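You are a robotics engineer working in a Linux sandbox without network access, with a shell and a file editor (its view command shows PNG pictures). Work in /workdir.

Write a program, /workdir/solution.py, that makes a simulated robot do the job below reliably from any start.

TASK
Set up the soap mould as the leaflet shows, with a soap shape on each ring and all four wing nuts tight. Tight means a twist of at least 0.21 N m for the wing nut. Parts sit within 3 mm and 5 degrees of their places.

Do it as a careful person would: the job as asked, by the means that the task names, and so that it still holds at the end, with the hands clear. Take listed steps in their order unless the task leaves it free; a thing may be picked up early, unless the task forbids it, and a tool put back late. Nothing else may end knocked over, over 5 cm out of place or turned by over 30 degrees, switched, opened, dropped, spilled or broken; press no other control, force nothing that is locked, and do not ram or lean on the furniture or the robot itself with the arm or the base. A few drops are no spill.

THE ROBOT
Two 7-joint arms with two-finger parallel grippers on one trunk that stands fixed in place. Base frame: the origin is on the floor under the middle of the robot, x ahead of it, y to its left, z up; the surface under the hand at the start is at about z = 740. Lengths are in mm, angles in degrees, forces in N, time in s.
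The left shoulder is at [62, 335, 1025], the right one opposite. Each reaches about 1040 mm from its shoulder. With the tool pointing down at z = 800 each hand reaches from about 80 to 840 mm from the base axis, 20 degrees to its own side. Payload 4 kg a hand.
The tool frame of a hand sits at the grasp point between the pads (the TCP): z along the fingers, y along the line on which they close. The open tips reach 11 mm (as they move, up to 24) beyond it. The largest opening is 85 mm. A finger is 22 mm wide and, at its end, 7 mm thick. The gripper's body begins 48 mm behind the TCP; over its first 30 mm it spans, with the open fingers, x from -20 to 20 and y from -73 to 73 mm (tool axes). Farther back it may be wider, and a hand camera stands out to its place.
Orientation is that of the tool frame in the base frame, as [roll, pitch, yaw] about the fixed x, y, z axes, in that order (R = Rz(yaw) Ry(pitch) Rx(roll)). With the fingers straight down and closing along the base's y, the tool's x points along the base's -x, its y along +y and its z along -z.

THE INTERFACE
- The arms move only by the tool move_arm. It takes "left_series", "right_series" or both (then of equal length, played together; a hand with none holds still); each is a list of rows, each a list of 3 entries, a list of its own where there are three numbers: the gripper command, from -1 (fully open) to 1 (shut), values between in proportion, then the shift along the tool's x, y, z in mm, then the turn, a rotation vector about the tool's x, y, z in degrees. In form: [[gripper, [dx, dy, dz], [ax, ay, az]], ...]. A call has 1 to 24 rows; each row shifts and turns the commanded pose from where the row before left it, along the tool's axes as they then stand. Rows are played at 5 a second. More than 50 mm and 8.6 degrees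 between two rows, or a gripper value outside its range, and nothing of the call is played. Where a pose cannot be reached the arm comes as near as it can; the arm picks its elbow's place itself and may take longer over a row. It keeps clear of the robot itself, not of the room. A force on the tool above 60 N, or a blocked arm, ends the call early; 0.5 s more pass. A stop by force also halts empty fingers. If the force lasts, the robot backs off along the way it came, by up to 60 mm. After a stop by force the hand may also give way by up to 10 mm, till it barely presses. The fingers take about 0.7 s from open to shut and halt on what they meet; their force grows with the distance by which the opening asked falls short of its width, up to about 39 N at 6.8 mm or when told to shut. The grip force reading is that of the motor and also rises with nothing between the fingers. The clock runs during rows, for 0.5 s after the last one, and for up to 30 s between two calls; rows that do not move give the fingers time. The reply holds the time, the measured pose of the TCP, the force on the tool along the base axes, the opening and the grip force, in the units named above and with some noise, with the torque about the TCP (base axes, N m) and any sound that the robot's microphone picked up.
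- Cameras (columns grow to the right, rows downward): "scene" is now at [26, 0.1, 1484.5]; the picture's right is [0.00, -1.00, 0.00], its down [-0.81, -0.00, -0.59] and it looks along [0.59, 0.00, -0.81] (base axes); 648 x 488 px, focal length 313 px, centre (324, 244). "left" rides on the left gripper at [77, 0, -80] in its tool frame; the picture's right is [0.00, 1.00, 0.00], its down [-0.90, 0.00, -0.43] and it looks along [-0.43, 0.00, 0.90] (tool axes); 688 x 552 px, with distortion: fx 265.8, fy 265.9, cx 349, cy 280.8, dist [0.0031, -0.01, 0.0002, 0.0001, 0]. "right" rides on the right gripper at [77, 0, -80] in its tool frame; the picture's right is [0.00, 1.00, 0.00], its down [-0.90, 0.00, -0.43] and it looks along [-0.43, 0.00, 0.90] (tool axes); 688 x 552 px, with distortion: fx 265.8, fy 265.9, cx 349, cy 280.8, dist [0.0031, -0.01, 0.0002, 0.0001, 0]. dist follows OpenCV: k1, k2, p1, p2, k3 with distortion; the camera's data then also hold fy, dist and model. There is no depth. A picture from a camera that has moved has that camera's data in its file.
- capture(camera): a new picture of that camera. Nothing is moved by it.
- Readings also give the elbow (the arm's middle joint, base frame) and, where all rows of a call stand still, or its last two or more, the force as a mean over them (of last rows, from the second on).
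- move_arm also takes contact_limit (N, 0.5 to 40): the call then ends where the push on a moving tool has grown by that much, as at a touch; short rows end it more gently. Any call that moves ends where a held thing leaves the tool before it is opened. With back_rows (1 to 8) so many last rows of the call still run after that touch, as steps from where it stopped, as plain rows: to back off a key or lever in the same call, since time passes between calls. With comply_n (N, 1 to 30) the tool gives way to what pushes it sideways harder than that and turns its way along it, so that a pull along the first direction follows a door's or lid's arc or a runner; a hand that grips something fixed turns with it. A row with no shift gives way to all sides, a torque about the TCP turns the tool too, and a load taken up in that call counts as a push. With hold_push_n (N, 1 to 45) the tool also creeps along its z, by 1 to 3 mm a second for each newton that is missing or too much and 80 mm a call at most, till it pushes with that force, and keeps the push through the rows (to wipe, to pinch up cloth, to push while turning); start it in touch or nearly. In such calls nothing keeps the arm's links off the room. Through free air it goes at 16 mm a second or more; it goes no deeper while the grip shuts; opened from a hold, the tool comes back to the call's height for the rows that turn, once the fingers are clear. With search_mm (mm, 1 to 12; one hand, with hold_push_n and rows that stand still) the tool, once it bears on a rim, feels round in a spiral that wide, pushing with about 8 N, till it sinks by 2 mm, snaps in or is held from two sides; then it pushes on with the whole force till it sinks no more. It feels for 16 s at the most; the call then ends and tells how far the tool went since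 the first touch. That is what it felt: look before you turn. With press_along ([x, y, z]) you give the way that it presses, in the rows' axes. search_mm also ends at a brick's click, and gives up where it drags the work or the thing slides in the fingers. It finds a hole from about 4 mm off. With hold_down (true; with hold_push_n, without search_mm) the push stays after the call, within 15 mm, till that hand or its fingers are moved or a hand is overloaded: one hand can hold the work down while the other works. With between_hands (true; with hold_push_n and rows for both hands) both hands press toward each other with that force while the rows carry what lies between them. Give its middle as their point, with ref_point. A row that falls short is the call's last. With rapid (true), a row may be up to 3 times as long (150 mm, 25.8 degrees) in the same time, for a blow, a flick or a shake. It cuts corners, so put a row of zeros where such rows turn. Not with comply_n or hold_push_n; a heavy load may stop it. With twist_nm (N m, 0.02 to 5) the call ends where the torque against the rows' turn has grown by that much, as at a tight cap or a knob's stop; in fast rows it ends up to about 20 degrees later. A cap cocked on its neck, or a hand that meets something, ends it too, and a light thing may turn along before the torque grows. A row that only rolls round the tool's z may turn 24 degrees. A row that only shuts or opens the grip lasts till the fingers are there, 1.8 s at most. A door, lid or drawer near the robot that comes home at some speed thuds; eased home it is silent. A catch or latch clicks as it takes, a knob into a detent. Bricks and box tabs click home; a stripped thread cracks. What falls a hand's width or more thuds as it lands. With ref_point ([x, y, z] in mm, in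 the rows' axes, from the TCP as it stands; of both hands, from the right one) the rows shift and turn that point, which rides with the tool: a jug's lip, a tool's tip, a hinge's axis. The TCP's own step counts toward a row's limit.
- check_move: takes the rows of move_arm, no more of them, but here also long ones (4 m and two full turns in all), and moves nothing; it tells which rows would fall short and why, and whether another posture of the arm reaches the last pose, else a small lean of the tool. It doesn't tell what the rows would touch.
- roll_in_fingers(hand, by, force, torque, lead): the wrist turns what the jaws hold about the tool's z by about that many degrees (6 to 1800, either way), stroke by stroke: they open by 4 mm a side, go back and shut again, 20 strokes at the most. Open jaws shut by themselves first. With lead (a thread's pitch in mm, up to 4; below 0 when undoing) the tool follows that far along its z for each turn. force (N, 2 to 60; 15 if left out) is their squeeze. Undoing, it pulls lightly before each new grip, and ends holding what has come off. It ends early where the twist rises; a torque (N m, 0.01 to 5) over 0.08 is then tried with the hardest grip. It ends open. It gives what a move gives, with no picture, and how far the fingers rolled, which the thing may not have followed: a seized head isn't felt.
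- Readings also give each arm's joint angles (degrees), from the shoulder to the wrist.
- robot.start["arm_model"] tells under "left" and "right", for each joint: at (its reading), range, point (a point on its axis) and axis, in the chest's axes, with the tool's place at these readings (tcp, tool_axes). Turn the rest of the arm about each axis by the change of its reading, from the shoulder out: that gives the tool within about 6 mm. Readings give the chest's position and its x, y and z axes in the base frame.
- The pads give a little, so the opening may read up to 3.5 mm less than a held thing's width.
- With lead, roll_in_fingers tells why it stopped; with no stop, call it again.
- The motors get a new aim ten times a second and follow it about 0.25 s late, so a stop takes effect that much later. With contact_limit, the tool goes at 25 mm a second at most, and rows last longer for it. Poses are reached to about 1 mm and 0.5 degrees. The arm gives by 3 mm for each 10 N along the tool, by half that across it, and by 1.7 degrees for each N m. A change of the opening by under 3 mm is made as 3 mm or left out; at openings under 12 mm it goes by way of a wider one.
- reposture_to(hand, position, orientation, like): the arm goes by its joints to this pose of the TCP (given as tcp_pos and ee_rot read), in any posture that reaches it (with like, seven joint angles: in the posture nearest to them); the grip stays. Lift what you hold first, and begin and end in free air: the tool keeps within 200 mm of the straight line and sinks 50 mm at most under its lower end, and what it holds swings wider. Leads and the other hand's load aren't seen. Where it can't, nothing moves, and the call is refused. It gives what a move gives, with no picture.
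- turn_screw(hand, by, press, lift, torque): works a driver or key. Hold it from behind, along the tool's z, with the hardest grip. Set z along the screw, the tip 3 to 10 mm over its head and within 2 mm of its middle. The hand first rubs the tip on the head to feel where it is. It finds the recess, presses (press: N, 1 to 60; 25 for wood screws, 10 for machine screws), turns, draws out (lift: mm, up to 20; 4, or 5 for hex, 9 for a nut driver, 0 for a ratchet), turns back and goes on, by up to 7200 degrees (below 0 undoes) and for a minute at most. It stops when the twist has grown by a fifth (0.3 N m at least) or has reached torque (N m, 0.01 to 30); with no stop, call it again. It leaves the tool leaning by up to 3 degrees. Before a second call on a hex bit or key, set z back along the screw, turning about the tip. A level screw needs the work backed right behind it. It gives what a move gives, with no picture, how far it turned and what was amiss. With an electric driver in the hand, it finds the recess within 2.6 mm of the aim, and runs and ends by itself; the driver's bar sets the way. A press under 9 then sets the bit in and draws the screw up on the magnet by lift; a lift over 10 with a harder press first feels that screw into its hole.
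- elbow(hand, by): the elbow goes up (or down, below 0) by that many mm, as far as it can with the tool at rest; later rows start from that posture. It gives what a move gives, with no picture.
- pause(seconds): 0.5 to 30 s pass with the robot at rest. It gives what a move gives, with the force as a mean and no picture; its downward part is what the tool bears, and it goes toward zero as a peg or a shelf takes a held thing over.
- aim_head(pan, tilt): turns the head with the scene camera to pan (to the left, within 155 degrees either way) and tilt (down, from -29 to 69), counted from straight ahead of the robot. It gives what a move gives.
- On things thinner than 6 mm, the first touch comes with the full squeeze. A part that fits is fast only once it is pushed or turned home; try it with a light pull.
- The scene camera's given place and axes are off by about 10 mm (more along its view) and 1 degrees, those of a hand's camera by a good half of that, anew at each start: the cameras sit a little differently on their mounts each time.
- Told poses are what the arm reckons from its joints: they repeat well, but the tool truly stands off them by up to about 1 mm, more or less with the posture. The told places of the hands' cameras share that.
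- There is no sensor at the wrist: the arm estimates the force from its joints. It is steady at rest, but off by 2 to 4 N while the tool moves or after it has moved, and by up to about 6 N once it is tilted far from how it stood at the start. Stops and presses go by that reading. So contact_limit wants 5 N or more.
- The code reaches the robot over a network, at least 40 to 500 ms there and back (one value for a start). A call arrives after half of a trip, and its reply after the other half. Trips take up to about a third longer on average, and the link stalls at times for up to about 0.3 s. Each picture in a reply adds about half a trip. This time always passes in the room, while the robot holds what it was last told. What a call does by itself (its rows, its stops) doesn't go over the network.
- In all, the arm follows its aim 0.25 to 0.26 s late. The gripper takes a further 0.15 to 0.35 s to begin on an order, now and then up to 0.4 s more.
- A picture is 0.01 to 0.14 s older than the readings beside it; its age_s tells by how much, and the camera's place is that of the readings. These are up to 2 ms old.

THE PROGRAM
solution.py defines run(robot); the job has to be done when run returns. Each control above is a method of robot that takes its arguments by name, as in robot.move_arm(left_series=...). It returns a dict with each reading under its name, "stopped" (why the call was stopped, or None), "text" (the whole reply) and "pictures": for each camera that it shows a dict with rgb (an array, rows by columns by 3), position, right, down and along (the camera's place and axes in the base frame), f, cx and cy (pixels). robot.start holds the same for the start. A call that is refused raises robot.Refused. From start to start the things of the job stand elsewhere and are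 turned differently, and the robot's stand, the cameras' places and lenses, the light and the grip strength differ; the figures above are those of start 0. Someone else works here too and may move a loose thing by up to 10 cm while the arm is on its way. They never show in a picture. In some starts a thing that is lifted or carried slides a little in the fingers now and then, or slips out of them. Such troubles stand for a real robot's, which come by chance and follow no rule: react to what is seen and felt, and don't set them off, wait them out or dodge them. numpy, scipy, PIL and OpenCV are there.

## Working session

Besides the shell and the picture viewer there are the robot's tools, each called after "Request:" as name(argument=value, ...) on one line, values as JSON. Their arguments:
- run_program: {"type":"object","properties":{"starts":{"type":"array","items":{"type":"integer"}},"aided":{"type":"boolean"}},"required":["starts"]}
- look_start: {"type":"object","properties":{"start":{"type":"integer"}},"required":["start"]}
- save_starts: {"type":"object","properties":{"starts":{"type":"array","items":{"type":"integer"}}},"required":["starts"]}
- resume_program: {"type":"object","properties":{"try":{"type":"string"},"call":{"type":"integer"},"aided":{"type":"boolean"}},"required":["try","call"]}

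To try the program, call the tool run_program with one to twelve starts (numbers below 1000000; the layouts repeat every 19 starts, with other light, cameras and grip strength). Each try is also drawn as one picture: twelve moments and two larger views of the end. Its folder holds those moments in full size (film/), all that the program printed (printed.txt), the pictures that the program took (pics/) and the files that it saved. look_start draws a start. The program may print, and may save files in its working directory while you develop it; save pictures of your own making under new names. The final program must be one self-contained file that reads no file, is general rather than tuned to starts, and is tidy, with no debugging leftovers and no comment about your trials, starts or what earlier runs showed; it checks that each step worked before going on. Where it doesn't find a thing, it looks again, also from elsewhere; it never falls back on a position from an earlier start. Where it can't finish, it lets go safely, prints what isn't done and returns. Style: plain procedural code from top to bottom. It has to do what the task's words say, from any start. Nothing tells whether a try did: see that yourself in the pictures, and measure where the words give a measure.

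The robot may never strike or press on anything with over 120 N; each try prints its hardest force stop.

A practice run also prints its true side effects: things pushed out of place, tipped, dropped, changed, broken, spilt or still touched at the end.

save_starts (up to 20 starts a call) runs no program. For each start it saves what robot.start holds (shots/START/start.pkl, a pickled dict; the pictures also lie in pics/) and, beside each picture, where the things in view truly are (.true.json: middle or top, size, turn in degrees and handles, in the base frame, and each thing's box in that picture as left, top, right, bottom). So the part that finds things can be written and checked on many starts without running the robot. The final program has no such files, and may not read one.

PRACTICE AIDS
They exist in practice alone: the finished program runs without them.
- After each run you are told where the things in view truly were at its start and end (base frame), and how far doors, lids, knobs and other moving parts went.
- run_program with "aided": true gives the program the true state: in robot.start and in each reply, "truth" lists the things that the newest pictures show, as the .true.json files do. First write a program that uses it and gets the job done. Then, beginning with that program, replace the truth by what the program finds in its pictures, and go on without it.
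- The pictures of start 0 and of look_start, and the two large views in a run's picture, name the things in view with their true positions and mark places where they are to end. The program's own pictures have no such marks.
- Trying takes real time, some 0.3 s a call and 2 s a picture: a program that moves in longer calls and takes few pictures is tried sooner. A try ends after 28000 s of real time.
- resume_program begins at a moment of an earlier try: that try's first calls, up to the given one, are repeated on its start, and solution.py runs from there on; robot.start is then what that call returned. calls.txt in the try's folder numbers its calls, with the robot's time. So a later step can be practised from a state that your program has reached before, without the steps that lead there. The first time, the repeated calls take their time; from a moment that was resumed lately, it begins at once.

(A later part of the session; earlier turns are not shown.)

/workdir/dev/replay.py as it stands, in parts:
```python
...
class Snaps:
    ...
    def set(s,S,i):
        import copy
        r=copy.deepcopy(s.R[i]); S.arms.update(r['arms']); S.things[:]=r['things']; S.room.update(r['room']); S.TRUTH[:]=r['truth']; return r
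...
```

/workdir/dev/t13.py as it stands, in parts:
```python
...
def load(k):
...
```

```bash
cd /workdir && cat src/f_handle.py
```

```text
# ---------------------------------------------------------------- taking and setting parts

def lower(robot, hand, depth):
    """Goes straight down, till the hand meets something."""
    return move(robot, hand, raised(arms[hand]['tool'], -depth), 2.5, contact_limit=8)


def release(robot, hand):
    arms[hand]['load'] = None
    if arms[hand]['grip'] == 1:
        set_grip(robot, hand, arms[hand]['width'] + 7)
    move(robot, hand, raised(arms[hand]['tool'], np.clip(CARRY + 60 - arms[hand]['tool'][2, 3], 0, HOVER)), 15)
    set_grip(robot, hand, 85)


def line_up(robot, hand, body, goal):
    """Brings the held part's underside to this pose. The joints stick against small turns, so
    a tilt is left as it is, and a turn is made by way of a larger one."""
    for _ in range(6):
        now = arms[hand]['tool'] @ body['held']
        shift, turn = goal[:3, 3] - now[:3, 3], np.degrees(twist_between(now, goal)[5])
        askew = abs(np.radians(turn)) * size_of(body['kind']) > 0.28
        if not askew and np.hypot(*shift[:2]) < 0.4 and abs(shift[2]) < 1.5:
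            break
        shift[:2] *= 0.7
        turns = (np.sign(turn) * -1.0, 0.7 * turn) if askew else (0,)
        follow(robot, hand, [twisted(now, np.r_[shift, 0, 0, np.radians(by)]) @ inverse(body['held']) for by in turns])
    print('      line up', _, shift.round(2), round(turn, 2))  # dev


def watch(robot, hand, target):
    """Posts this hand's camera to see an upright plate from the side. False if there is no room."""
    busy = arms[OTHER[hand]]
    other_arm, options = footprint(OTHER[hand], busy['joints'], busy['tool']), []
    for direction, (reach, lean) in product(range(0, 360, 15), ((350, -15), (370, -28))):
        broadside = abs(np.sin(np.radians(direction - yaw_of(target))))
        pose = with_camera_at(apply(frame(target[:3, 3], direction), (reach, 0, 240)), direction, lean)
        if broadside > 0.45 and SIDE[hand] * (pose[1, 3] - target[1, 3]) > 0 and pose[0, 3] > 230:
            score = ease(hand, pose, 85, things, other_arm)
            if score > 25:
                options.append((score + 15 * broadside, pose))
    if options:
        arms[hand]['parked'] = False
        if not glide(robot, hand, way_to(hand, max(options, key=lambda option: option[0])[1])):
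            return True
        print('      WATCH FAILED')  # dev
    park(robot, hand)
    return False


def side_view(robot, hand, held):
    """A picture from the watching hand, its pose set right by the mould in it; none if that does not show."""
    view, seen = look(robot, hand), [dict(t) for t in mould()]
    sweep([view], seen, [held], 5, 1)
    support = fit([view], seen, [held], (5, 5, 2, 0.2, 0.2, 3))
    print('      side view %.2f' % support, twist_between(all_of('base')[0]['pose'], seen[0]['pose'])[:3].round(1))  # dev
    view['pose'] = all_of('base')[0]['pose'] @ inverse(seen[0]['pose']) @ view['pose']
    return [view] if support > 0.45 else []


def measure_in_hand(views, body):
    """Updates how the part sits in the fingers, and tells how well it is seen there. The hand's own
    camera, whose view comes first, tells little of its height and tilt."""
    tool, results = views[0]['tool'], []
    trials = [(0, 0, (1, 1, 0, 0, 0, 1) if len(views) == 1 else (3, 1, 3, 0, 3, 1))]
    if len(views) > 1 or body['kind'] not in RACKED:
        trials += [(shift, turn, (3, 1, 3, 0, 3, 1)) for shift, turn in ((8, 6), (14, 22), (24, 8))]
    for shift, turn, slack in trials:
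        seen = thing(body['kind'], tool @ body['held'])
        if shift:
            sweep(views[-1:], [seen], others(body), shift, turn, tool[:, [2, 0, 1, 3]])
        fit(views, [seen], others(body), slack, (5, 3, 2, 1.5, 1.5), tool)
        support = np.mean([fit([view], [dict(seen)], others(body), np.zeros(6), (1.5,)) for view in views])
        results.append((support - 0.06 * (shift > 0) - 0.005 * apart(seen['pose'], tool @ body['held']), seen))
    print('      trials', [round(float(r[0]), 2) for r in results])  # dev
    support, seen = max(results, key=lambda result: result[0])
    body.update(pose=seen['pose'], held=inverse(tool) @ seen['pose'])
    return support


def take(robot, body, grip):
    """Grips and lifts the part. False if it is found to lie otherwise than the grip was chosen for."""
    hand, hold, kind = grip['hand'], grip['hold'], body['kind']
    travel(robot, hand, raised(body['pose'] @ hold, HOVER))
    if not has_fallen(body):
        support, seen = measure(kind, body['pose'], [look(robot, hand)], others(body))
        report('hover', support, seen)  # dev
        if support < 0.5:
            raise Trouble('the %s is not where it was' % kind)
        change, body['pose'] = distance(body['pose'], seen['pose'], 60), seen['pose']
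        if change > 8:
            return False
    arms[hand]['grip'], above = grip_for(grip['width'] + SPARE), grip['depth'] + 14
    check(move(robot, hand, raised(body['pose'] @ hold, above), 15))
    support = fit([look(robot, hand)], [body], others(body), (1, 1, 0, 0, 0, 1))
    report('near', support, body)  # dev
    if support < 0.45:
        raise Trouble('the %s is not where it was' % kind)
    move(robot, hand, raised(body['pose'] @ hold, above - 6))
    move(robot, hand, body['pose'] @ hold, 4, contact_limit=8)
    if distance(arms[hand]['tool'], body['pose'] @ hold, 0) > 3:
        raise Trouble('the fingers met something beside the %s' % kind)
    opening = arms[hand]['width']
    set_grip(robot, hand, 0)
    print('      width', arms[hand]['width'], round(grip['width'], 1))  # dev
    if abs(arms[hand]['width'] - grip['width']) > grip['tolerance']:
        set_grip(robot, hand, opening)
        raise Trouble('the %s is not square in the fingers' % kind)
    body.update(held=inverse(hold), taken_from=body['pose'])
    arms[hand]['load'] = body
    if move(robot, hand, raised(arms[hand]['tool'], 20), 7):
        raise Trouble('the %s did not come up' % kind)
    return True


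def set_down(robot, hand, body, spot):
    travel(robot, hand, raised(spot @ inverse(body['held']), 45))
    line_up(robot, hand, body, raised(spot, 18))
    lower(robot, hand, 24)
    release(robot, hand)
    body['pose'] = spot


def hand_over(robot, body, second):
    """Passes a plate that one hand holds by its edges to the other, which takes it by its faces."""
    taker, giver = second['hand'], OTHER[second['hand']]
    travel(robot, giver, second['meeting'] @ inverse(body['held']))
    body['pose'] = arms[giver]['tool'] @ body['held']
    arms[taker].update(parked=False, grip=grip_for(second['width'] + MEETING_SPARE))
    check(glide(robot, taker, way_to(taker, backed(body['pose'] @ second['hold'], MEETING_WAY))))
    support = fit([look(robot, hand) for hand in HANDS], [body], [], ANYHOW, (20, 12, 8, 5, 3, 2, 1.5))
    report('meeting', support, body)  # dev
    if support < 0.4:
        raise Trouble('the %s is not to be seen in the fingers' % body['kind'])
    tool, opening = body['pose'] @ second['hold'], arms[taker]['width']
    check(move(robot, taker, backed(tool, 50), 15))
    stopped = move(robot, taker, tool, 4, contact_limit=8)
    if not stopped:
        set_grip(robot, taker, 0)
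    print('      taker', stopped, arms[taker]['width'], arms[taker]['force'], arms[giver]['force'])  # dev
    taken = not stopped and 2 < arms[taker]['width'] < second['width'] + 6
    leaver = giver if taken else taker
    set_grip(robot, leaver, 70 if taken else opening)
    move(robot, leaver, backed(arms[leaver]['tool'], MEETING_WAY), 15)
    set_grip(robot, leaver, 85)
    if not taken:
        raise Trouble('the %s cannot be handed over' % body['kind'])
    body.update(held=inverse(second['hold']), taken_from=second['goal'])
    arms[giver]['load'], arms[taker]['load'] = None, body


def relay(robot, body, grip):
    """Brings the held part to a free spot, and sees how it lies there."""
    set_down(robot, grip['hand'], body, grip['goal'])
    forget(body)
    take_stock(robot, body['kind'], middle_of(body)[:2])


def see_held(robot, hand, body, watched):
    """Measures the mould and the held part in fresh pictures."""
    view, before = look(robot, hand), body['held']
    body['pose'] = view['tool'] @ body['held']
    seen = fit([view], mould(), [body], ON_MOULD)
    if seen < 0.45:
        raise Trouble('the mould is not where it was')
    held = measure_in_hand([view] + (side_view(robot, OTHER[hand], body) if watched else []), body)
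    slid = twist_between(before, body['held'])  # dev
    print('      held %.2f mould %.2f slid' % (held, seen), slid[:3].round(1), np.degrees(slid[3:]).round(1))  # dev
    report('      ', held, body)  # dev
    if held < 0.4:
        raise Trouble('the %s is not to be seen in the fingers' % body['kind'])
    return view


def aim(robot, hand, body, anchor, place, height, watched):
    """Brings the held part level and this high over its place, as the cameras see it."""
    for _ in range(6):
        view = see_held(robot, hand, body, watched)
        if anchor['kind'] == 'stud':
            was = anchor['pose']  # dev
            support = fit([view], [anchor], [body], (1.5, 1.5, 0, 0, 0, 0))
            print('      stud %.2f' % support, twist_between(was, anchor['pose'])[:2].round(1))  # dev
        goal = raised(anchor['pose'] @ place, height)
        error = twist_between(body['pose'], goal)
        print('      off', error[:3].round(1), np.degrees(error[3:]).round(1))  # dev
        if np.linalg.norm(error[:3]) < 4 and np.linalg.norm(error[3:5]) * max(size_of(body['kind']), 55) < 3:
            return
        if move(robot, hand, goal @ inverse(body['held']), 5, contact_limit=10):
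            check(move(robot, hand, raised(arms[hand]['tool'], 10)))
    raise Trouble('the %s cannot be held still over its place' % body['kind'])


def wiggle(robot, hand, size):
    """Sinks slowly while swaying along and across the part, so that an end that has caught slips in."""
    start = arms[hand]['tool']
    phases = np.linspace(0, 2 * np.pi, 25)[1:]
    shifts = np.c_[0.8 * size * np.sin(2 * phases), size * np.sin(3 * phases), -phases]
    poses = [shifted(start, shift) for shift in apply(frame(yaw=yaw_of(start)), shifts)]
    stopped = follow(robot, hand, poses, contact_limit=12)
    if stopped:
        move(robot, hand, raised(start, arms[hand]['tool'][2, 3] - start[2, 3] + 1))
    print('      wiggle', size, (arms[hand]['tool'][:3, 3] - start[:3, 3]).round(1), bool(stopped), arms[hand]['force'])  # dev


def feel_home(robot, hand, body, goal, entry):
    """Lowers the held part to its place. False if it stays caught on the way."""
    arm, home = arms[hand], (goal @ inverse(body['held']))[2, 3]
    line_up(robot, hand, body, raised(goal, entry + 5))
    for height, size in ((entry - 2, 1.5), (-3, 1.5), (-3, 2.2), (-3, 3), (-3, 0)):
        lower(robot, hand, arm['tool'][2, 3] - home - height)
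        print('      lowered to %.1f' % (arm['tool'][2, 3] - home), arm['force'])  # dev
        if arm['tool'][2, 3] - home < (20 if body['kind'] in SOAPS else min(5, entry / 2 - 0.5)):
            return True
        if size and body['kind'] not in SOAPS:
            wiggle(robot, hand, size)
    return False


def misses(body, goal):
    """How far the part, as last measured, is beside its goal, over it at its higher end, and turned."""
    miss = twist_between(goal, body['pose'])
    print('      miss', body['kind'], miss[:3].round(1), np.degrees(miss[3:]).round(1))  # dev
    return np.array([np.hypot(*miss[:2]), miss[2] + np.hypot(*miss[3:5]) * size_of(body['kind']),
                     0 if body['kind'] == 'wing nut' else np.degrees(abs(miss[5]))])


def see_standing(robot, hand, body, anchor, place):
    """Measures the mould, and the part at the height of its place. Tells how well it is seen there."""
    view = look(robot, hand)
    body['pose'] = anchor['pose'] @ place
    fit([view], mould(), [body], ON_MOULD)
    body['pose'] = anchor['pose'] @ place
    if body['kind'] == 'wing nut':
        body['pose'] = measure('wing nut', body['pose'], [view], mould(), shift=3)[1]['pose']
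    elif body['kind'] in SOAPS:
        sweep([view], [body], mould(), 8, 8)
    support = fit([view], [body], mould(), (2, 2, 0, 0, 0, 2))
    report('standing', support, body)  # dev
    return support


def centre_soap(robot, hand, body, anchor, place):
    """Shifts a held soap that stands on the liner till it is seen in the middle of its ring."""
    for _ in range(4):
        if see_standing(robot, hand, body, anchor, place) < 0.45:
            return False
        if all(misses(body, anchor['pose'] @ place) < (1.1, 1, 2)):
            break
        body['held'] = inverse(arms[hand]['tool']) @ body['pose']
        move(robot, hand, raised(arms[hand]['tool'], 5))
        line_up(robot, hand, body, raised(anchor['pose'] @ place, 4))
        lower(robot, hand, 6.5)
    return True


def went_home(robot, hand, body, anchor, place, entry, watched):
    """One try at bringing the held part down on its place."""
    aim(robot, hand, body, anchor, place, entry + (25 if body['kind'] == 'wing nut' else 5), watched)
    if not feel_home(robot, hand, body, anchor['pose'] @ place, entry):
        return False
    if body['kind'] in SOAPS:
        return centre_soap(robot, hand, body, anchor, place)
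    if watched:
        see_held(robot, hand, body, watched)
    return not watched or all(misses(body, anchor['pose'] @ place) < (4, 7, 4))


def put(robot, body, grip, anchor, entry):
    """Sets the held part on its place. entry: how far over that its underside first meets the mould."""
    hand, kind, place = grip['hand'], body['kind'], inverse(anchor['pose']) @ grip['goal']
    high = max(entry + 40, TABLE + STUD_TOP + 35 - grip['goal'][2, 3])
    travel(robot, hand, raised(grip['goal'] @ inverse(body['held']), high))
    watched = not is_small(kind) and watch(robot, OTHER[hand], raised(grip['goal'], entry + 20))
    for _ in range(3):
        if went_home(robot, hand, body, anchor, place, entry, watched):
            break
        depth = (anchor['pose'] @ place @ inverse(body['held']))[2, 3] + entry + 25 - arms[hand]['tool'][2, 3]
        check(move(robot, hand, raised(arms[hand]['tool'], depth), 6))
    else:
        raise Trouble('the %s does not go home' % kind)
    release(robot, hand)
    if see_standing(robot, hand, body, anchor, place) < 0.45 or any(misses(body, anchor['pose'] @ place) > (2.4, 1, 4)):
        raise Trouble('the %s has not stayed in its place' % kind)
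    body.update(placed=True, place=inverse(all_of('base')[0]['pose']) @ anchor['pose'] @ place)
    if kind != 'wing nut':
        body['pose'] = anchor['pose'] @ place


def free_hands(robot):
    """Puts back what a hand holds, notes where it has lost something, and draws the hands up."""
    for hand in HANDS:
        body = arms[hand]['load']
        if body and arms[hand]['width'] < 2:
            body['pose'] = arms[hand]['tool'] @ body['held']
            forget(body)
        if body and arms[hand]['width'] >= 2:
            set_down(robot, hand, body, body['taken_from'])
        elif arms[hand]['grip'] > -1:
            release(robot, hand)


def recover(robot, kind, body):
    """Frees the hands, and finds the mould and the part again."""
    for _ in range(2):
        with suppress(Trouble):
            free_hands(robot)
    find_mould_anew(robot)
    pose = body['pose'] if body else last_seen.get(kind, all_of('base')[0]['pose'])
    take_stock(robot, kind, pose[:2, 3])


def set_part(robot, kind, anchor, place, entry):
    """Sets a part of this kind on a place given in the anchor's frame."""
    turns = range(0, 360, 45 if kind == 'wing nut' else PARTS[kind]['period'])
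    for _ in range(10):
        body = None
        try:
            goals = [anchor['pose'] @ place @ frame(yaw=turn) for turn in turns]
            at_hand = [t for t in loose(kind) if has_fallen(t) or t['pose'][2, 3] > TABLE + RACK + 4] or loose(kind)
            options = [(grip, t) for t in at_hand for grip in [choose_grip(t, goals)] if grip]
            relays = [] if options else [(grip, t) for t in at_hand for grip in [choose_relay(t, goals)] if grip]
            if not options + relays:
                raise Trouble('no %s is within reach' % kind)
            grip, body = max(options + relays, key=lambda option: option[0]['score'])
            print(kind, grip['hand'], round(grip['score']), 'RELAY' if relays else '', 'HANDOVER' * ('second' in grip))  # dev
            if not take(robot, body, grip):
                continue
            direct = grip if options else None
            if 'second' in grip:
                grip = grip['second']
                hand_over(robot, body, grip)
                direct = best_grip([[grip]], goals, others(body))
            if direct:
                return put(robot, body, direct, anchor, entry)
            relay(robot, body, grip)
        except Trouble as trouble:
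            print('Trying again: %s.' % trouble)
            recover(robot, kind, body)
    raise Trouble('a %s cannot be set' % kind)
```

```bash
cd /workdir && cat src/g_nuts.py src/z_run.py; cat dev/build.sh dev/ed.py dev/harness.py dev/drop2.py dev/replay.py
```

```text
# ---------------------------------------------------------------- tightening the nuts

TIGHT = 0.5         # N m: over twice what is asked, as the arm reads a twist only roughly
WIDE = 44.0         # an opening that clears a nut's wings
PITCH = 1.0


def wound(hand):
    """How far the hand is turned clockwise from having its camera away from the shoulder."""
    return SIDE[hand] * present_turn(hand)


def nut_grip(hand, nut, turn):
    """The tool's pose on the nut's hub, wound this far."""
    spot = (*nut['pose'][:2, 3], TABLE + CLAMP_TOP + 4 + finger_tip(HUB))
    return tool_frame(spot, bearing(hand, tool_frame(spot, 0)) - turn)


def spun(hand, by, height):
    """The way of a clockwise turn about the fingers that ends at this height."""
    start = arms[hand]['tool']
    return steps_to(start, twisted(start, (0, 0, height - start[2, 3], 0, 0, -np.radians(by))), -by)


def snug(robot, hand, idle):
    """Turns on in small steps while the nut resists. True once it resists with the twist wanted.
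    idle: what the twist reads with nothing to turn."""
    twists = []
    while wound(hand) < 160 and len(twists) < 22 and (len(twists) < 4 or np.mean(twists[-3:]) > 0.12):
        play(robot, hand, [[STILL, [0.0, 0.0, 4.0]], [STILL, STILL], [STILL, STILL]])
        twists.append(arms[hand]['twist'] - idle)
        if len(twists) > 2 and np.mean(twists[-3:]) > TIGHT:
            print('      snug', round(idle, 2), np.round(twists, 2))  # dev
            return True
    print('      not snug', round(idle, 2), np.round(twists, 2))  # dev
    return False


def run_down(robot, hand, nut):
    """Turns the nut between the open fingers by half turns. True once it is tight."""
    height, idle = arms[hand]['tool'][2, 3], []
    for _ in range(24):
        idle.append(arms[hand]['twist'])
        set_grip(robot, hand, 0)
        if abs(arms[hand]['width'] - HUB) > 3:
            print('      hub width', arms[hand]['width'])  # dev
            return False
        start = wound(hand)
        resists = follow(robot, hand, spun(hand, np.clip(80 - start, 30, 180), height - 1.5), twist_nm=0.35)
        nut['sunk'] += PITCH * (wound(hand) - start) / 360
        print('      stroke', _, round(wound(hand)), arms[hand]['twist'], idle[-1], arms[hand]['force'], bool(resists), arms[hand]['joints'][2])  # dev
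        if resists and snug(robot, hand, np.median(idle)):
            return True
        if wound(hand) > 10:
            set_grip(robot, hand, WIDE)
            check(glide(robot, hand, spun(hand, -180, height)))
    return False


def see_nut(robot, hand, nut):
    """Measures the mould and the nut on its stud."""
    travel(robot, hand, raised(nut_grip(hand, nut, -90), 50))
    view = look(robot, hand)
    if fit([view], mould(), [], ON_MOULD) < 0.45:
        raise Trouble('the mould is not where it was')
    height = TABLE + max(THREAD - nut['sunk'], CLAMP_TOP)
    support, seen = measure('wing nut', nut['pose'], [view], others(nut), [height], 2)
    report('on stud', support, seen)  # dev
    if support < 0.5:
        raise Trouble('a wing nut is not to be seen on its stud')
    nut['pose'] = seen['pose']


def tighten(robot, nut):
    around = loose(*KIT) + all_of('leaflet')
    hand = max(HANDS, key=lambda hand: min(ease(hand, nut_grip(hand, nut, turn), WIDE, around)
                                           for turn in range(-100, 141, 30)))
    nut['sunk'] = 0.0
    for _ in range(4):
        try:
            see_nut(robot, hand, nut)
            grip = nut_grip(hand, nut, wrap(yaw_of(nut_grip(hand, nut, -70)) - yaw_of(nut['pose']), 180) - 70)
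            arms[hand]['grip'] = grip_for(WIDE)
            travel(robot, hand, raised(grip, 25))
            check(move(robot, hand, grip, 4, contact_limit=8))
            if not run_down(robot, hand, nut):
                raise Trouble('a wing nut does not get tight')
            if nut['sunk'] < THREAD - CLAMP_TOP - 2:
                raise Trouble('a wing nut binds before it is down')
            set_grip(robot, hand, WIDE)
            release(robot, hand)
            nut['tight'] = True
            return see_nut(robot, hand, nut)
        except Trouble as trouble:
            print('Trying again: %s.' % trouble)
            set_grip(robot, hand, WIDE)
            release(robot, hand)
            find_mould_anew(robot)
    raise Trouble('a wing nut cannot be tightened')


# ---------------------------------------------------------------- the job

def inspect(robot):
    """Looks the mould over from two sides. What is not in its place counts as loose again."""
    base = all_of('base')[0]
    find_mould_anew(robot)
    hand = 'left' if base['pose'][1, 3] > 0 else 'right'
    views = [look_from(robot, hand, apply(base['pose'], (aside, 30, 250))) for aside in (45, -45)]
    fit(views, mould(), [], ON_MOULD)
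    for body in [t for t in all_of(*KIT) if t['placed'] and t['kind'] != 'wing nut']:
        seen = thing(body['kind'], base['pose'] @ body['place'])
        support = fit(views, [seen], others(body), (2, 2, 0, 0, 0, 2))
        print('      inspect %.2f' % support)  # dev
        if support < 0.35 or any(misses(seen, base['pose'] @ body['place']) > (2.8, 1, 4.7)):
            body['placed'] = False


def set_soaps(robot, plan):
    """Sets a soap on each ring that lacks one, till the mould is seen to be right."""
    base = all_of('base')[0]
    for _ in range(3):
        for kind, place in plan:
            if not any(t['placed'] and apart(t['place'], place) < 5 for t in all_of(kind)):
                set_part(robot, kind, base, place, 45)
        inspect(robot)
        if not loose(*SOAPS):
            return


def assemble(robot):
    survey(robot)
    plan = read_leaflet(robot)
    base = all_of('base')[0]
    for y, yaw in ((-90, 0), (90, 180)):
        set_part(robot, 'long wall', base, frame((0, y, FLOOR), yaw), STUD_TOP - FLOOR)
    for x, yaw in ((97, 90), (-97, -90)):
        set_part(robot, 'end wall', base, frame((x, 0, FLOOR), yaw), 40)
    set_part(robot, 'long divider', base, frame((0, 0, LINER)), 40)
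    for x in (31, -31):
        set_part(robot, 'cross divider', base, frame((x, 0, LINER), 90), 40)
    set_soaps(robot, plan)
    for x in (112, -112):
        set_part(robot, 'clamp bar', base, frame((x, 0, RIM), 90), STUD_TOP - RIM)
    things.extend(thing('stud', base['pose'] @ frame((x, y, CLAMP_TOP)), placed=True) for x, y in STUDS)
    for stud in all_of('stud'):
        set_part(robot, 'wing nut', stud, frame((0, 0, THREAD - CLAMP_TOP)), STUD_TOP - THREAD)
    for nut in all_of('wing nut'):
        tighten(robot, nut)
    set_soaps(robot, plan)


def left_undone():
    unset = {kind: count - sum(t['placed'] for t in all_of(kind)) for kind, count in KIT.items()}
    slack = KIT['wing nut'] - sum('tight' in nut for nut in all_of('wing nut'))
    return ['%d x %s to set' % (count, kind) for kind, count in unset.items() if count] + (
        ['%d x wing nut to tighten' % slack] if slack else [])


def run(robot):
    for stage in (wake, assemble, free_hands, park_both):
        try:
            stage(robot)
        except (Trouble, robot.Refused) as trouble:
            print('Giving up: %s.' % trouble)
    undone = left_undone()
    print('Not done: %s.' % ', '.join(undone) if undone else 'Done: the mould is set up and its nuts are tight.')
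#!/bin/bash
# build.sh [final | dev [extra python lines]]
cd /workdir
cat src/[a-z]_*.py > dev/main.py
if [ "$1" = final ]; then grep -v "# dev$" dev/main.py > solution.py; else cat dev/main.py dev/harness.py > solution.py; echo "$2" >> solution.py; fi
python3 -c "import ast;ast.parse(open('solution.py').read())"
def sub(fn,a,b,cnt=1):
    s=open(fn).read(); assert s.count(a)>=1,(fn,a); open(fn,'w').write(s.replace(a,b) if cnt==0 else s.replace(a,b,cnt))
def between(fn,a,b,new):
    s=open(fn).read(); i=s.index(a); j=s.index(b,i) if b else len(s); open(fn,'w').write(s[:i]+new+s[j:])
A,B,C,D,E_,F,G,Z=['/workdir/src/'+n+'.py' for n in 'a_parts b_arms c_see d_survey e_grip f_handle g_nuts z_run'.split()]


# ======== dev harness
import pickle as _pickle, time as _time, os as _os, traceback as _tb
class _Rec:
    def __init__(self, robot, replay=None, n=0):
        self.r=robot; self.Refused=robot.Refused; self.log=[]; self.old=[]
        self.start=robot.start
        if replay:
            L=[]
            with open(replay,'rb') as f:
                try:
                    while True: L.append(_pickle.load(f))
                except EOFError: pass
            self.start=L[0]; self.old=L[1:n+1]
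        self.f=open('log.pkl','wb'); _pickle.dump(self.start,self.f); self.n=0
    def __getattr__(self,name):
        def call(**kw):
            self.n+=1
            if self.old:
                m,k,rep=self.old.pop(0)
                assert m==name,(self.n,m,name)
                if not self.old: print('==== live after call',self.n)
            else:
                try: rep=getattr(self.r,name)(**kw)
                except self.Refused as e: rep=('refused',str(e))
            _pickle.dump((name,kw,{k:v for k,v in rep.items() if k!='pictures' or name=='capture'} if isinstance(rep,dict) else rep),self.f); self.f.flush()
            if isinstance(rep,dict) and rep.get('truth'):
                for t in rep['truth']: pass
                TRUTH[:]=list(rep['truth'])+[t for t in TRUTH if not any(t['name']==u['name'] and np.linalg.norm(np.subtract(t['centre'],u['centre']))<15 for u in rep['truth'])]
            if isinstance(rep,tuple): print('  #',self.n,name,'REFUSED',rep[1]); raise self.Refused(rep[1])
            if (rep.get('stopped') and 'as much as was asked' not in rep['stopped']) or VERBOSE:
                h=kw.get('hand') or ('left' if 'left_series' in kw else 'right')
                if name!='capture' and not self.old: print('  #',self.n,name,h,{k:v for k,v in kw.items() if 'series' not in k and k not in('hand','like','press_along')},'t',rep['t'],rep[h+'_tcp_pos'],rep[h+'_ee_rot'],'w',rep[h+'_grip_width'],'F',rep[h+'_wrist_force'],'M',rep[h+'_wrist_torque'],(rep['stopped'] or '')[:110],[l[:150] for l in rep['text'].split('\n') if not l.startswith(('t:','left_','right_','chest','head','stopped','left joints','right joints'))])
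            return rep
        return call
VERBOSE=False; REPLAY=None; NCALL=0
_run=run
def run(robot):
    np.set_printoptions(suppress=True,linewidth=200)
    import io,contextlib,sys
    f=open('debug.txt','w',buffering=1); rec=_Rec(robot,REPLAY,NCALL)
    try:
        with contextlib.redirect_stdout(f):
            try: _run(rec)
            except Exception: _tb.print_exc(file=f)
    finally:
        f.close(); L=open('debug.txt').read().split('\n')
        print('\n'.join(l[:150] for l in L if l[:6] in ('Trying','Not do','Done: ','Traceb','Giving') or 'Error' in l or 'Trouble' in l or 'SHORT' in l or 'FAILED' in l or 'RELAY' in l)[-900:])
TRUTH=[]
def report(what,support,body):
    k={'base':'mould base','heart':'soap heart','star':'soap star','flower':'soap flower'}.get(body['kind'],body['kind'])
    h={'base':41.5,'wing nut':9}.get(body['kind'],PARTS[body['kind']]['height']/2)
    p=apply(body['pose'],(0,0,h)); y=yaw_of(body['pose']); txt=''
    c=[t for t in TRUTH if t['name']==k and (k!='wing nut' or np.linalg.norm(np.array(t['centre'])-p)<20)]
    if c:
        t=min(c,key=lambda t:np.linalg.norm(np.array(t['centre'])-p))
        txt='err %s %.1f tilt %.1f/%d'%((p-t['centre']).round(1),wrap(y-t['yaw'],PARTS[body['kind']]['period']),np.degrees(np.arccos(min(1,body['pose'][2,2]))),t['tilt'])
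    print('      %s %s %.2f'%(what,body['kind'],support),txt or 'at %s %.1f'%(p.round(1),y))
_look=look
def look(robot,hand):
    import sys,copy
    v=_look(robot,hand); f=sys._getframe(1)
    body=f.f_locals.get('body') or f.f_locals.get('held') or f.f_locals.get('nut')
    rec=dict(n=robot.n,caller=f.f_code.co_name,above=f.f_back.f_code.co_name,view={k:v[k] for k in v if k not in('rgb','light','clear')},things=things,arms=arms,room=room,truth=TRUTH,body=body if isinstance(body,dict) else None)
    with open(SNAP,'ab') as o: _pickle.dump(rec,o)
    return v
SNAP='snap.pkl'
def load_state(robot,run,n):
    a,t=_pickle.load(open('/workdir/runs/%s/state%d.pkl'%(run,n),'rb'))
    arms.update(a); things[:]=t; note(robot.start)
def load_snap(robot,run,n):
    with open('/workdir/runs/%s/snap.pkl'%run,'rb') as f:
        while True:
            r=_pickle.load(f)
            if r['n']==n: break
    arms.update(r['arms']); things[:]=r['things']; room.update(r['room']); TRUTH[:]=r['truth']; note(robot.pause(seconds=0.5))
    if isinstance(room.get('table',()),tuple):
        f=open('/workdir/runs/%s/snap.pkl'%run,'rb')
        while True:
            q=_pickle.load(f)
            if len(q['things'])>14: break
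        room['table']=ConvexHull(np.vstack([outline_at(t['kind'],t['pose']) for t in q['things']])).equations
    for hand in HANDS: arms[hand].setdefault('load',None)
    return r

# ======== forced drops
_travel=travel; _put=put; DROPS={}
def put(robot,body,grip,anchor,entry):
    if not DROPS:
        seed=int(abs(robot.start['left_tcp_pos'][0]*1000+robot.start['right_tcp_pos'][1]*77)); rng=np.random.default_rng(seed)
        DROPS.update(rng=rng,n=0,at={int(rng.integers(1,3)),int(rng.integers(3,5)),int(rng.integers(5,20))}); print('DROP PLAN',DROPS['at'])
    if not body.get('counted'): DROPS['n']+=1
    if DROPS['n'] in DROPS['at']:
        DROPS['at'].discard(DROPS['n']); DROPS['n']-=1; hand=grip['hand']
        high=max(entry+40,TABLE+STUD_TOP+35-grip['goal'][2,3])
        way=way_to(hand,raised(grip['goal']@inverse(body['held']),high))
        k=max(1,int(len(way)*DROPS['rng'].uniform(0.15,1.0))); glide(robot,hand,way[:k])
        arms[hand]['grip']=grip_for(arms[hand]['width']+25); rest=way[k:k+2] or [arms[hand]['tool']]
        follow(robot,hand,[p for q in [rest[0]] for p in steps_to(arms[hand]['tool'],q,length=12)])
        set_grip(robot,hand,0); print('RELAY-TEST drop',body['kind'],robot.n,round(k/len(way),2))
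        raise Trouble('dropped')
    return _put(robot,body,grip,anchor,entry)
import sys,pickle,os; sys.path.insert(0,'/workdir/dev')
import numpy as np, cv2
np.set_printoptions(suppress=True,linewidth=200,precision=2)
def read(run):
    L=[]
    with open(f'/workdir/runs/{run}/log.pkl','rb') as f:
        try:
            while True: L.append(pickle.load(f))
        except EOFError: pass
    return L
class End(BaseException): pass
class Fake:
    class Refused(Exception): pass
    def __init__(s,run,stop=10**9): s.L=read(run); s.start=s.L[0]; s.n=0; s.stop=stop
    def __getattr__(s,name):
        def call(**kw):
            s.n+=1
            if s.n>=len(s.L) or s.n>s.stop: raise End()
            m,k,rep=s.L[s.n]
            assert m==name,(s.n,m,name)
            if isinstance(rep,tuple): raise s.Refused(rep[1])
            if rep.get('truth'): S.TRUTH[:]=list(rep['truth'])+[t for t in S.TRUTH if not any(t['name']==u['name'] and np.linalg.norm(np.subtract(t['centre'],u['centre']))<15 for u in rep['truth'])]
            return rep
        return call
import importlib.util
def module(path='/workdir/solution.py'):
    global S
    sp=importlib.util.spec_from_file_location('S',path); S=importlib.util.module_from_spec(sp); sp.loader.exec_module(S); return S
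def overlay(S,view,bodies,blockers=(),sc=2,crop=None,hand=False):
    im=cv2.resize(view['rgb'][...,::-1].astype(np.uint8),None,fx=sc,fy=sc,interpolation=cv2.INTER_CUBIC)
    for b in bodies:
        if S.PARTS[b['kind']]['edges'] is None: continue
        t=S.trace(view,[b],[o for o in list(bodies)+list(blockers) if o is not b],2)
        if t:
            off,st=S.nearest_edges(t,2)[:2]
            for p,o,s_ in zip(t['pixels'],off,st):
                cv2.circle(im,tuple((((p+0.5)*sc-0.5)*16).astype(int).tolist()),12,(0,255,0) if abs(o)<0.8 and s_>0.3 else (0,0,255),-1,cv2.LINE_AA,4)
    if hand:
        m=cv2.resize(view['clear'],None,fx=sc,fy=sc,interpolation=cv2.INTER_NEAREST)
        cv2.drawContours(im,cv2.findContours(m,cv2.RETR_LIST,cv2.CHAIN_APPROX_SIMPLE)[0],-1,(255,255,0),1)
    if crop: im=im[crop[1]*sc:crop[3]*sc,crop[0]*sc:crop[2]*sc]
    return im
class Snaps:
    """Looks of a run: s[i] is a record; s.view(S,i) sets S's state to that moment and gives the view."""
    def __init__(s,run):
        s.R=[]
        with open(f'/workdir/runs/{run}/snap.pkl','rb') as f:
            try:
                while True: s.R.append(pickle.load(f))
            except EOFError: pass
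        s.L=read(run)
    def index(s,n): return [r['n'] for r in s.R].index(n)
    def set(s,S,i):
        import copy
        r=copy.deepcopy(s.R[i]); S.arms.update(r['arms']); S.things[:]=r['things']; S.room.update(r['room']); S.TRUTH[:]=r['truth']; return r
    def view(s,S,i):
        r=s.R[i]; v=dict(r['view']); keep=dict(S.arms); S.arms.update(r['arms'])
        v['rgb']=s.L[r['n']][2]['pictures'][v['hand']]['rgb'].astype(np.float32)
        v['light']=cv2.GaussianBlur((v['rgb']/255)**2.2,(0,0),0.7); v['clear']=S.clear_of_hand(v); S.arms.update(keep); return v
NAME={'base':'mould base','heart':'soap heart','star':'soap star','flower':'soap flower'}
def true_of(S,body):
    h={'base':41.5,'wing nut':9}.get(body['kind'],S.PARTS[body['kind']]['height']/2); p=S.apply(body['pose'],(0,0,h))
    c=[t for t in S.TRUTH if t['name']==NAME.get(body['kind'],body['kind'])]
    if not c: return None
    t=min(c,key=lambda t:np.linalg.norm(np.array(t['centre'])-p))
    return dict(t,err=p-t['centre'],yaw_err=S.wrap(S.yaw_of(body['pose'])-t['yaw'],S.PARTS[body['kind']]['period']))
```

```bash
cd /workdir && ls runs | tail -12; grep -n "Trying\|Giving\|Done" runs/029_*/debug.txt | cut -c1-170 | head -90
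```

```text
026_start34
026_start35
026_start36
026_start5
027_start35
028_start14
029_start40
029_start44
029_start46
029_start50
029_start53
029_start54
runs/029_start40/debug.txt:149:Trying again: dropped.
runs/029_start40/debug.txt:255:Trying again: dropped.
runs/029_start40/debug.txt:470:Trying again: the cross divider is not to be seen in the fingers.
runs/029_start40/debug.txt:514:Trying again: dropped.
runs/029_start40/debug.txt:661:Trying again: the cross divider does not go home.
runs/029_start40/debug.txt:825:Trying again: the cross divider does not go home.
runs/029_start40/debug.txt:851:Giving up: a cross divider cannot be set.
runs/029_start44/debug.txt:102:Trying again: dropped.
runs/029_start44/debug.txt:250:Trying again: dropped.
runs/029_start44/debug.txt:850:Trying again: dropped.
runs/029_start44/debug.txt:870:Trying again: no flower is within reach.
runs/029_start44/debug.txt:885:Trying again: no flower is within reach.
runs/029_start44/debug.txt:900:Trying again: no flower is within reach.
runs/029_start44/debug.txt:915:Trying again: no flower is within reach.
runs/029_start44/debug.txt:930:Trying again: no flower is within reach.
runs/029_start44/debug.txt:945:Trying again: no flower is within reach.
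runs/029_start44/debug.txt:960:Trying again: no flower is within reach.
runs/029_start44/debug.txt:975:Trying again: no flower is within reach.
runs/029_start44/debug.txt:990:Trying again: no flower is within reach.
runs/029_start44/debug.txt:1005:Giving up: a flower cannot be set.
runs/029_start46/debug.txt:96:Trying again: dropped.
runs/029_start46/debug.txt:303:Trying again: dropped.
runs/029_start46/debug.txt:791:Trying again: dropped.
runs/029_start46/debug.txt:1181:Trying again: the wing nut has not stayed in its place.
runs/029_start46/debug.txt:1682:Done: the mould is set up and its nuts are tight.
runs/029_start50/debug.txt:154:Trying again: dropped.
runs/029_start50/debug.txt:302:Trying again: dropped.
runs/029_start50/debug.txt:328:Trying again: no end wall is within reach.
runs/029_start50/debug.txt:348:Trying again: no end wall is within reach.
runs/029_start50/debug.txt:368:Trying again: no end wall is within reach.
runs/029_start50/debug.txt:390:Trying again: no end wall is within reach.
runs/029_start50/debug.txt:410:Trying again: no end wall is within reach.
runs/029_start50/debug.txt:430:Trying again: no end wall is within reach.
runs/029_start50/debug.txt:450:Trying again: no end wall is within reach.
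runs/029_start50/debug.txt:470:Trying again: no end wall is within reach.
runs/029_start50/debug.txt:490:Trying again: no end wall is within reach.
runs/029_start50/debug.txt:510:Giving up: a end wall cannot be set.
runs/029_start53/debug.txt:150:Trying again: dropped.
runs/029_start53/debug.txt:253:Trying again: dropped.
runs/029_start53/debug.txt:445:Trying again: the end wall does not go home.
runs/029_start53/debug.txt:612:Trying again: the end wall does not go home.
runs/029_start53/debug.txt:660:Trying again: dropped.
runs/029_start53/debug.txt:818:Trying again: the end wall does not go home.
runs/029_start53/debug.txt:988:Trying again: the end wall does not go home.
runs/029_start53/debug.txt:1157:Trying again: the end wall does not go home.
runs/029_start53/debug.txt:1327:Trying again: the end wall does not go home.
runs/029_start53/debug.txt:1500:Trying again: the end wall does not go home.
runs/029_start53/debug.txt:1526:Giving up: a end wall cannot be set.
runs/029_start54/debug.txt:85:Giving up: the leaflet cannot be read.
```

```bash
cd /workdir && cat dev/t19.py; cat dev/t16.py; cat dev/t17.py; cat dev/t15.py; cat dev/fb.py; python3 - <<'E'
import json,glob
z={}
for f in sorted(glob.glob('/workdir/shots/*/pics/*.true.json')+glob.glob('/workdir/shots/*/*.true.json')):
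    d=json.load(open(f))
    d=d if isinstance(d,list) else d.get('things',d)
    for t in d:
        if 'centre' in t: z.setdefault(t['name'],set()).add(t['centre'][2])
print(z)
E
```

```text
import sys; sys.path.insert(0,'/workdir/dev')
from replay import *
S=module(); ims=[]
def cases():
    for run,vs,r,k,tr,prev in pickle.load(open('/workdir/dev/fallen2.pkl','rb')):
        for v in vs: v['rgb']=v['rgb'].astype(np.float32); v['light']=cv2.GaussianBlur((v['rgb']/255)**2.2,(0,0),0.7)
        S.arms.update(r['arms']); S.things[:]=r['things']; S.room.update(r['room'])
        yield run,vs,S.things[k],tr
if __name__=='__main__':
  for run,vs,b,tr in cases():
    if not b['kind'].endswith('wall'): continue
    known=[t for t in S.others(b) if t['kind']!='rack']; out=[]
    for flip in (0,1):
        c=S.thing(b['kind'],b['pose']@(S.frame((0,0,40),roll=180) if flip else np.eye(4)))
        sup=S.fit(vs,[c],known,S.ANYHOW,(3,2,1.5)); w=sum(t['weights'].sum() for t in (S.trace(v,[c],known,1.5) for v in vs) if t)
        out.append('groove z %+.2f support %.3f weight %.0f net %.0f'%(c['pose'][2,1],sup,w,(sup-0.5)*w))
    print(run,b['kind'],out)
    v=vs[1]; p=S.project(v,S.middle_of(b)).astype(int); im=np.pad(v['rgb'][...,::-1],((150,150),(150,150),(0,0)))
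    ims.append(im[p[1]:p[1]+300,p[0]:p[0]+300].astype(np.uint8))
  while len(ims)%5: ims.append(ims[0]*0)
  cv2.imwrite('/workdir/dev/g.png',np.vstack([np.hstack(ims[k:k+5]) for k in range(0,len(ims),5)]))
import sys; sys.path.insert(0,'/workdir/dev')
from fb import *
S=module()
D=pickle.load(open('/workdir/dev/fallen.pkl','rb'))
sn=Snaps('026_start18'); r=sn.R[-1]; t=r['things']; t.sort(key=lambda b:b['kind']=='wing nut' and not b['placed']); D.append(('026_18','wing nut',t,r['arms'],r['room']))
_h={}
def hull(run):
    run={'026_18':'026_start18'}.get(run,run)
    if run not in _h:
        f=open(f'/workdir/runs/{run}/snap.pkl','rb')
        while True:
            r=pickle.load(f)
            if len(r['things'])>14: break
        _h[run]=S.ConvexHull(np.vstack([S.outline_at(t['kind'],t['pose']) for t in r['things']])).equations
    return _h[run]
def goals_for(kind):
    base=S.all_of('base')[0]['pose']; F=S.frame
    place={'long wall':F((0,-90,18)),'end wall':F((97,0,18),90),'long divider':F((0,0,18.3)),'cross divider':F((31,0,18.3),90),'clamp bar':F((112,0,58),90),'wing nut':F((112,90,76))}.get(kind,F((0,41,18.3)))
    if kind=='wing nut': place=F((-112,90,76))
    return [base@place@F(yaw=t) for t in range(0,360,45 if kind=='wing nut' else S.PARTS[kind]['period'])]
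if __name__=='__main__':
  for run,kind,things,arms,room in D:
    S.things[:]=things; S.arms.update(arms); S.room.update(room); b=things[-1]; S.room['table']=hull(run)
    t0=time.time(); goals=goals_for(kind)
    g=S.choose_grip(b,goals); how='direct'
    n=len(S.free_spots(b))
    if not g: g=S.choose_relay(b,goals); how='relay'
    txt='NONE, %d level grips'%len(S.level_grips(b,S.others(b))) if not g else ''
    if g:
        tool=b['pose']@g['hold']; e=g.get('second',g)
        txt='%s %s score %.0f width %.1f lean %.0f tips z %.1f offset %.0f -> %s tilt %.0f'%(how,g['hand'],g['score'],g['width'],S.tilt_of(tool@np.diag([1,-1,-1,1.])),S.off_table(tool,g['width']),g['hold'][0,3],e['goal'][:3,3].round(),S.tilt_of(e['goal']))
        if 'second' in g: txt+=' HANDOVER merit %.0f'%e['merit']
    print(kind,'tilt %.0f'%S.tilt_of(b['pose']),'spots',n,'%.0fs'%(time.time()-t0),txt,flush=True)
# simulate joint paths of handovers for plates lying anywhere
import sys; sys.path.insert(0,'/workdir/dev')
from t16 import *
rng=np.random.default_rng(int(sys.argv[1]))
def sim(hand,goal):
    a=S.arms[hand]; j=a['joints']; lim=np.array(a['model']['range']); worst=999; wj=0
    for p in S.way_to(hand,goal):
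        for _ in range(3): j,e=S.nudge(hand,j,p)
        if S.astray(hand,j):
            k,m=S.posture(hand,p); k[6]=j[6]+S.wrap(k[6]-j[6]); j=k
        m=np.minimum(j-lim[:,0],lim[:,1]-j)
        if m.min()<worst: worst,wj=m.min(),m.argmin()+1
    a['joints']=j; a['tool']=goal
    return '%d(j%d)'%(worst,wj)
def put(hand,pose): S.arms[hand]['tool']=pose; S.arms[hand]['joints']=S.posture(hand,pose)[0]
run,kind,things,arms,room=D[1]
print(np.array(arms['left']['model']['range']).tolist())
for trial in range(12):
    S.things[:]=[t for t in things[:-1]]; S.arms.update(arms); S.room.update(room); S.room['table']=hull(run)
    kind=rng.choice(['long wall','end wall','long divider','cross divider'])
    while True:
        half=S.PARTS[kind]['top'][:,1].max()
        b=S.thing(kind,S.frame((rng.uniform(250,600),rng.uniform(-300,500),740+half),rng.uniform(0,360),roll=rng.choice([90,-90])))
        if S.sunk_into(b,S.things)==0: break
    S.things.append(b); t0=time.time()
    g=S.choose_relay(b,goals_for(kind))
    if not g or 'second' not in g: print(kind,b['pose'][:2,3].round(),'NONE' if not g else 'plain relay',len(S.level_grips(b,S.others(b))),flush=True); continue
    s=g['second']; giver,taker=g['hand'],s['hand']
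    put(giver,S.raised(b['pose']@g['hold'],20)); put(taker,S.rest_pose(taker))
    out=[sim(giver,s['meeting']@g['hold']),sim(taker,S.backed(s['meeting']@s['hold'],120))]
    put(giver,S.backed(s['meeting']@g['hold'],120)); put(taker,s['meeting']@s['hold'])
    out+=[sim(giver,S.rest_pose(giver)),sim(taker,S.raised(s['goal']@s['hold'],45))]
    print(kind,b['pose'][:2,3].round(),giver,'yaw',round(S.yaw_of(s['meeting'])),'tips %.1f'%S.off_table(b['pose']@g['hold'],g['width']),out,'%.0fs'%(time.time()-t0),flush=True)
# whole plan on real surveys; "mc" adds random tight nuts
import sys,pickle,time; sys.path.insert(0,'dev')
from main import *
V=pickle.load(open('dev/surveys.pkl','rb')); rng=np.random.default_rng(1)
jobs=[('long wall',frame((0,y,FLOOR),a)) for y,a in ((-90,0),(90,180))]+[('end wall',frame((x,0,FLOOR),a)) for x,a in ((97,90),(-97,-90))]+[('long divider',frame((0,0,LINER)))]+[('cross divider',frame((x,0,LINER),90)) for x in (31,-31)]
jobs+=[(k,frame((s*x,s*41,LINER),90+90*s)) for k,x in (('flower',-62),('star',0),('heart',62)) for s in (1,-1)]+[('clamp bar',frame((x,0,RIM),90)) for x in (112,-112)]+[('wing nut',frame((x,y,THREAD))) for x,y in STUDS]
for run in list(V)[int(sys.argv[1])::2]:
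    a,t,r=V[run]; arms.update(a); things[:]=t; room.update(r); base=all_of('base')[0]['pose']; out=[]; t0=time.time(); first=[dict(x) for x in things]
    for kind,place in jobs:
        goals=[base@place@frame(yaw=t) for t in range(0,360,45 if kind=='wing nut' else PARTS[kind]['period'])]
        o=[x for x in [(choose_grip(b,goals),b) for b in loose(kind)] if x[0]]
        if not o:
            o=[x for x in [(choose_relay(b,goals),b) for b in loose(kind)] if x[0]]
            if not o: out.append(kind+':NONE'); continue
            g,b=max(o,key=lambda x:x[0]['score']); b['pose']=g['goal']; out.append('RELAY%s%d'%(g['hand'][0],g['score'])); o=[(choose_grip(b,goals),b)]
        g,b=max(o,key=lambda x:x[0]['score'])
        lean=np.degrees(np.arccos(min(1,-g["hold"][2,2])))
        if g['score']<90: out.append('%s%s%d/%d'%(kind[:2],g['hand'][0].upper(),g['score'],lean))
        b['pose']=g['goal']; b['placed']=True
    n=bad=0
    while n<12:
        p=frame((rng.uniform(250,800),rng.uniform(-50,450),TABLE),rng.uniform(0,360))
        gaps={o['kind']+str(i):np.maximum(PARTS[o['kind']]['bulk'][:,:2]-l,l-PARTS[o['kind']]['bulk'][:,3:5]).max(1).min() for i,o in enumerate(first) if o['kind'] in('base','leaflet') for l in [apply(inverse(o['pose']),p[:3,3])[:2]]}
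        if not 38<min(gaps.values())<55 or apply(inverse(all_of('leaflet')[0]['pose']),p[:3,3])[0]>70: continue
        n+=1
        if not any(grips_for(thing('wing nut',p),things)): bad+=1; out.append('[bad %s %s]'%(p[:2,3].round(),[int(g) for g in gaps.values()]))
    print(run[4:],' '.join(out),round(time.time()-t0),flush=True)
import sys,time,re; sys.path.insert(0,'/workdir/dev')
from replay import *
def cases(S,runs=('027_start35',),real=True):
    out=[]
    if real:
        for run,after,kind,c in (('026_start32',69,'long wall',(518,-158)),('024_start14',143,'end wall',(420,-50))):
            out.append((run,after,kind,c))
    for run in runs:
        for l in open(f'/workdir/runs/{run}/debug.txt'):
            m=re.match(r'DROP ([a-z ]+) (\d+) (.*)',l)
            if m: out.append((run,int(m[2]),m[1],eval(m[3])))
    sn={}
    for run,after,kind,c in out:
        if run not in sn: sn.clear(); sn[run]=Snaps(run)
        s=sn[run]; idx=[i for i,r in enumerate(s.R) if r['n']>after][:4]
        s.set(S,idx[-1]); vs=[s.view(S,i) for i in idx]
        tr=[t for i in idx for t in s.L[s.R[i]['n']][2]['truth'] if t['name']==NAME.get(kind,kind)]
        yield run,kind,np.array(c,float),vs,tr
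def err(S,kind,pose,tr):
    m=S.middle_of(S.thing(kind,pose))
    if not tr: return 'at %s tilt %d'%(m.round(),S.tilt_of(pose))
    t=min(tr,key=lambda t:np.linalg.norm(m-t['centre']))
    return 'err %s yaw %.0f tilt %d/%d'%((m-t['centre']).round(),S.wrap(S.yaw_of(pose)-t['yaw'],180),S.tilt_of(pose),t['tilt'])
{'mould base': {781.0}, 'long divider': {768.0}, 'long wall': {760.0}, 'end wall': {768.0, 760.0}, 'cross divider': {768.0}, 'clamp bar': {746.0}, 'soap heart': {752.0}, 'soap star': {752.0}, 'soap flower': {752.0}}
```

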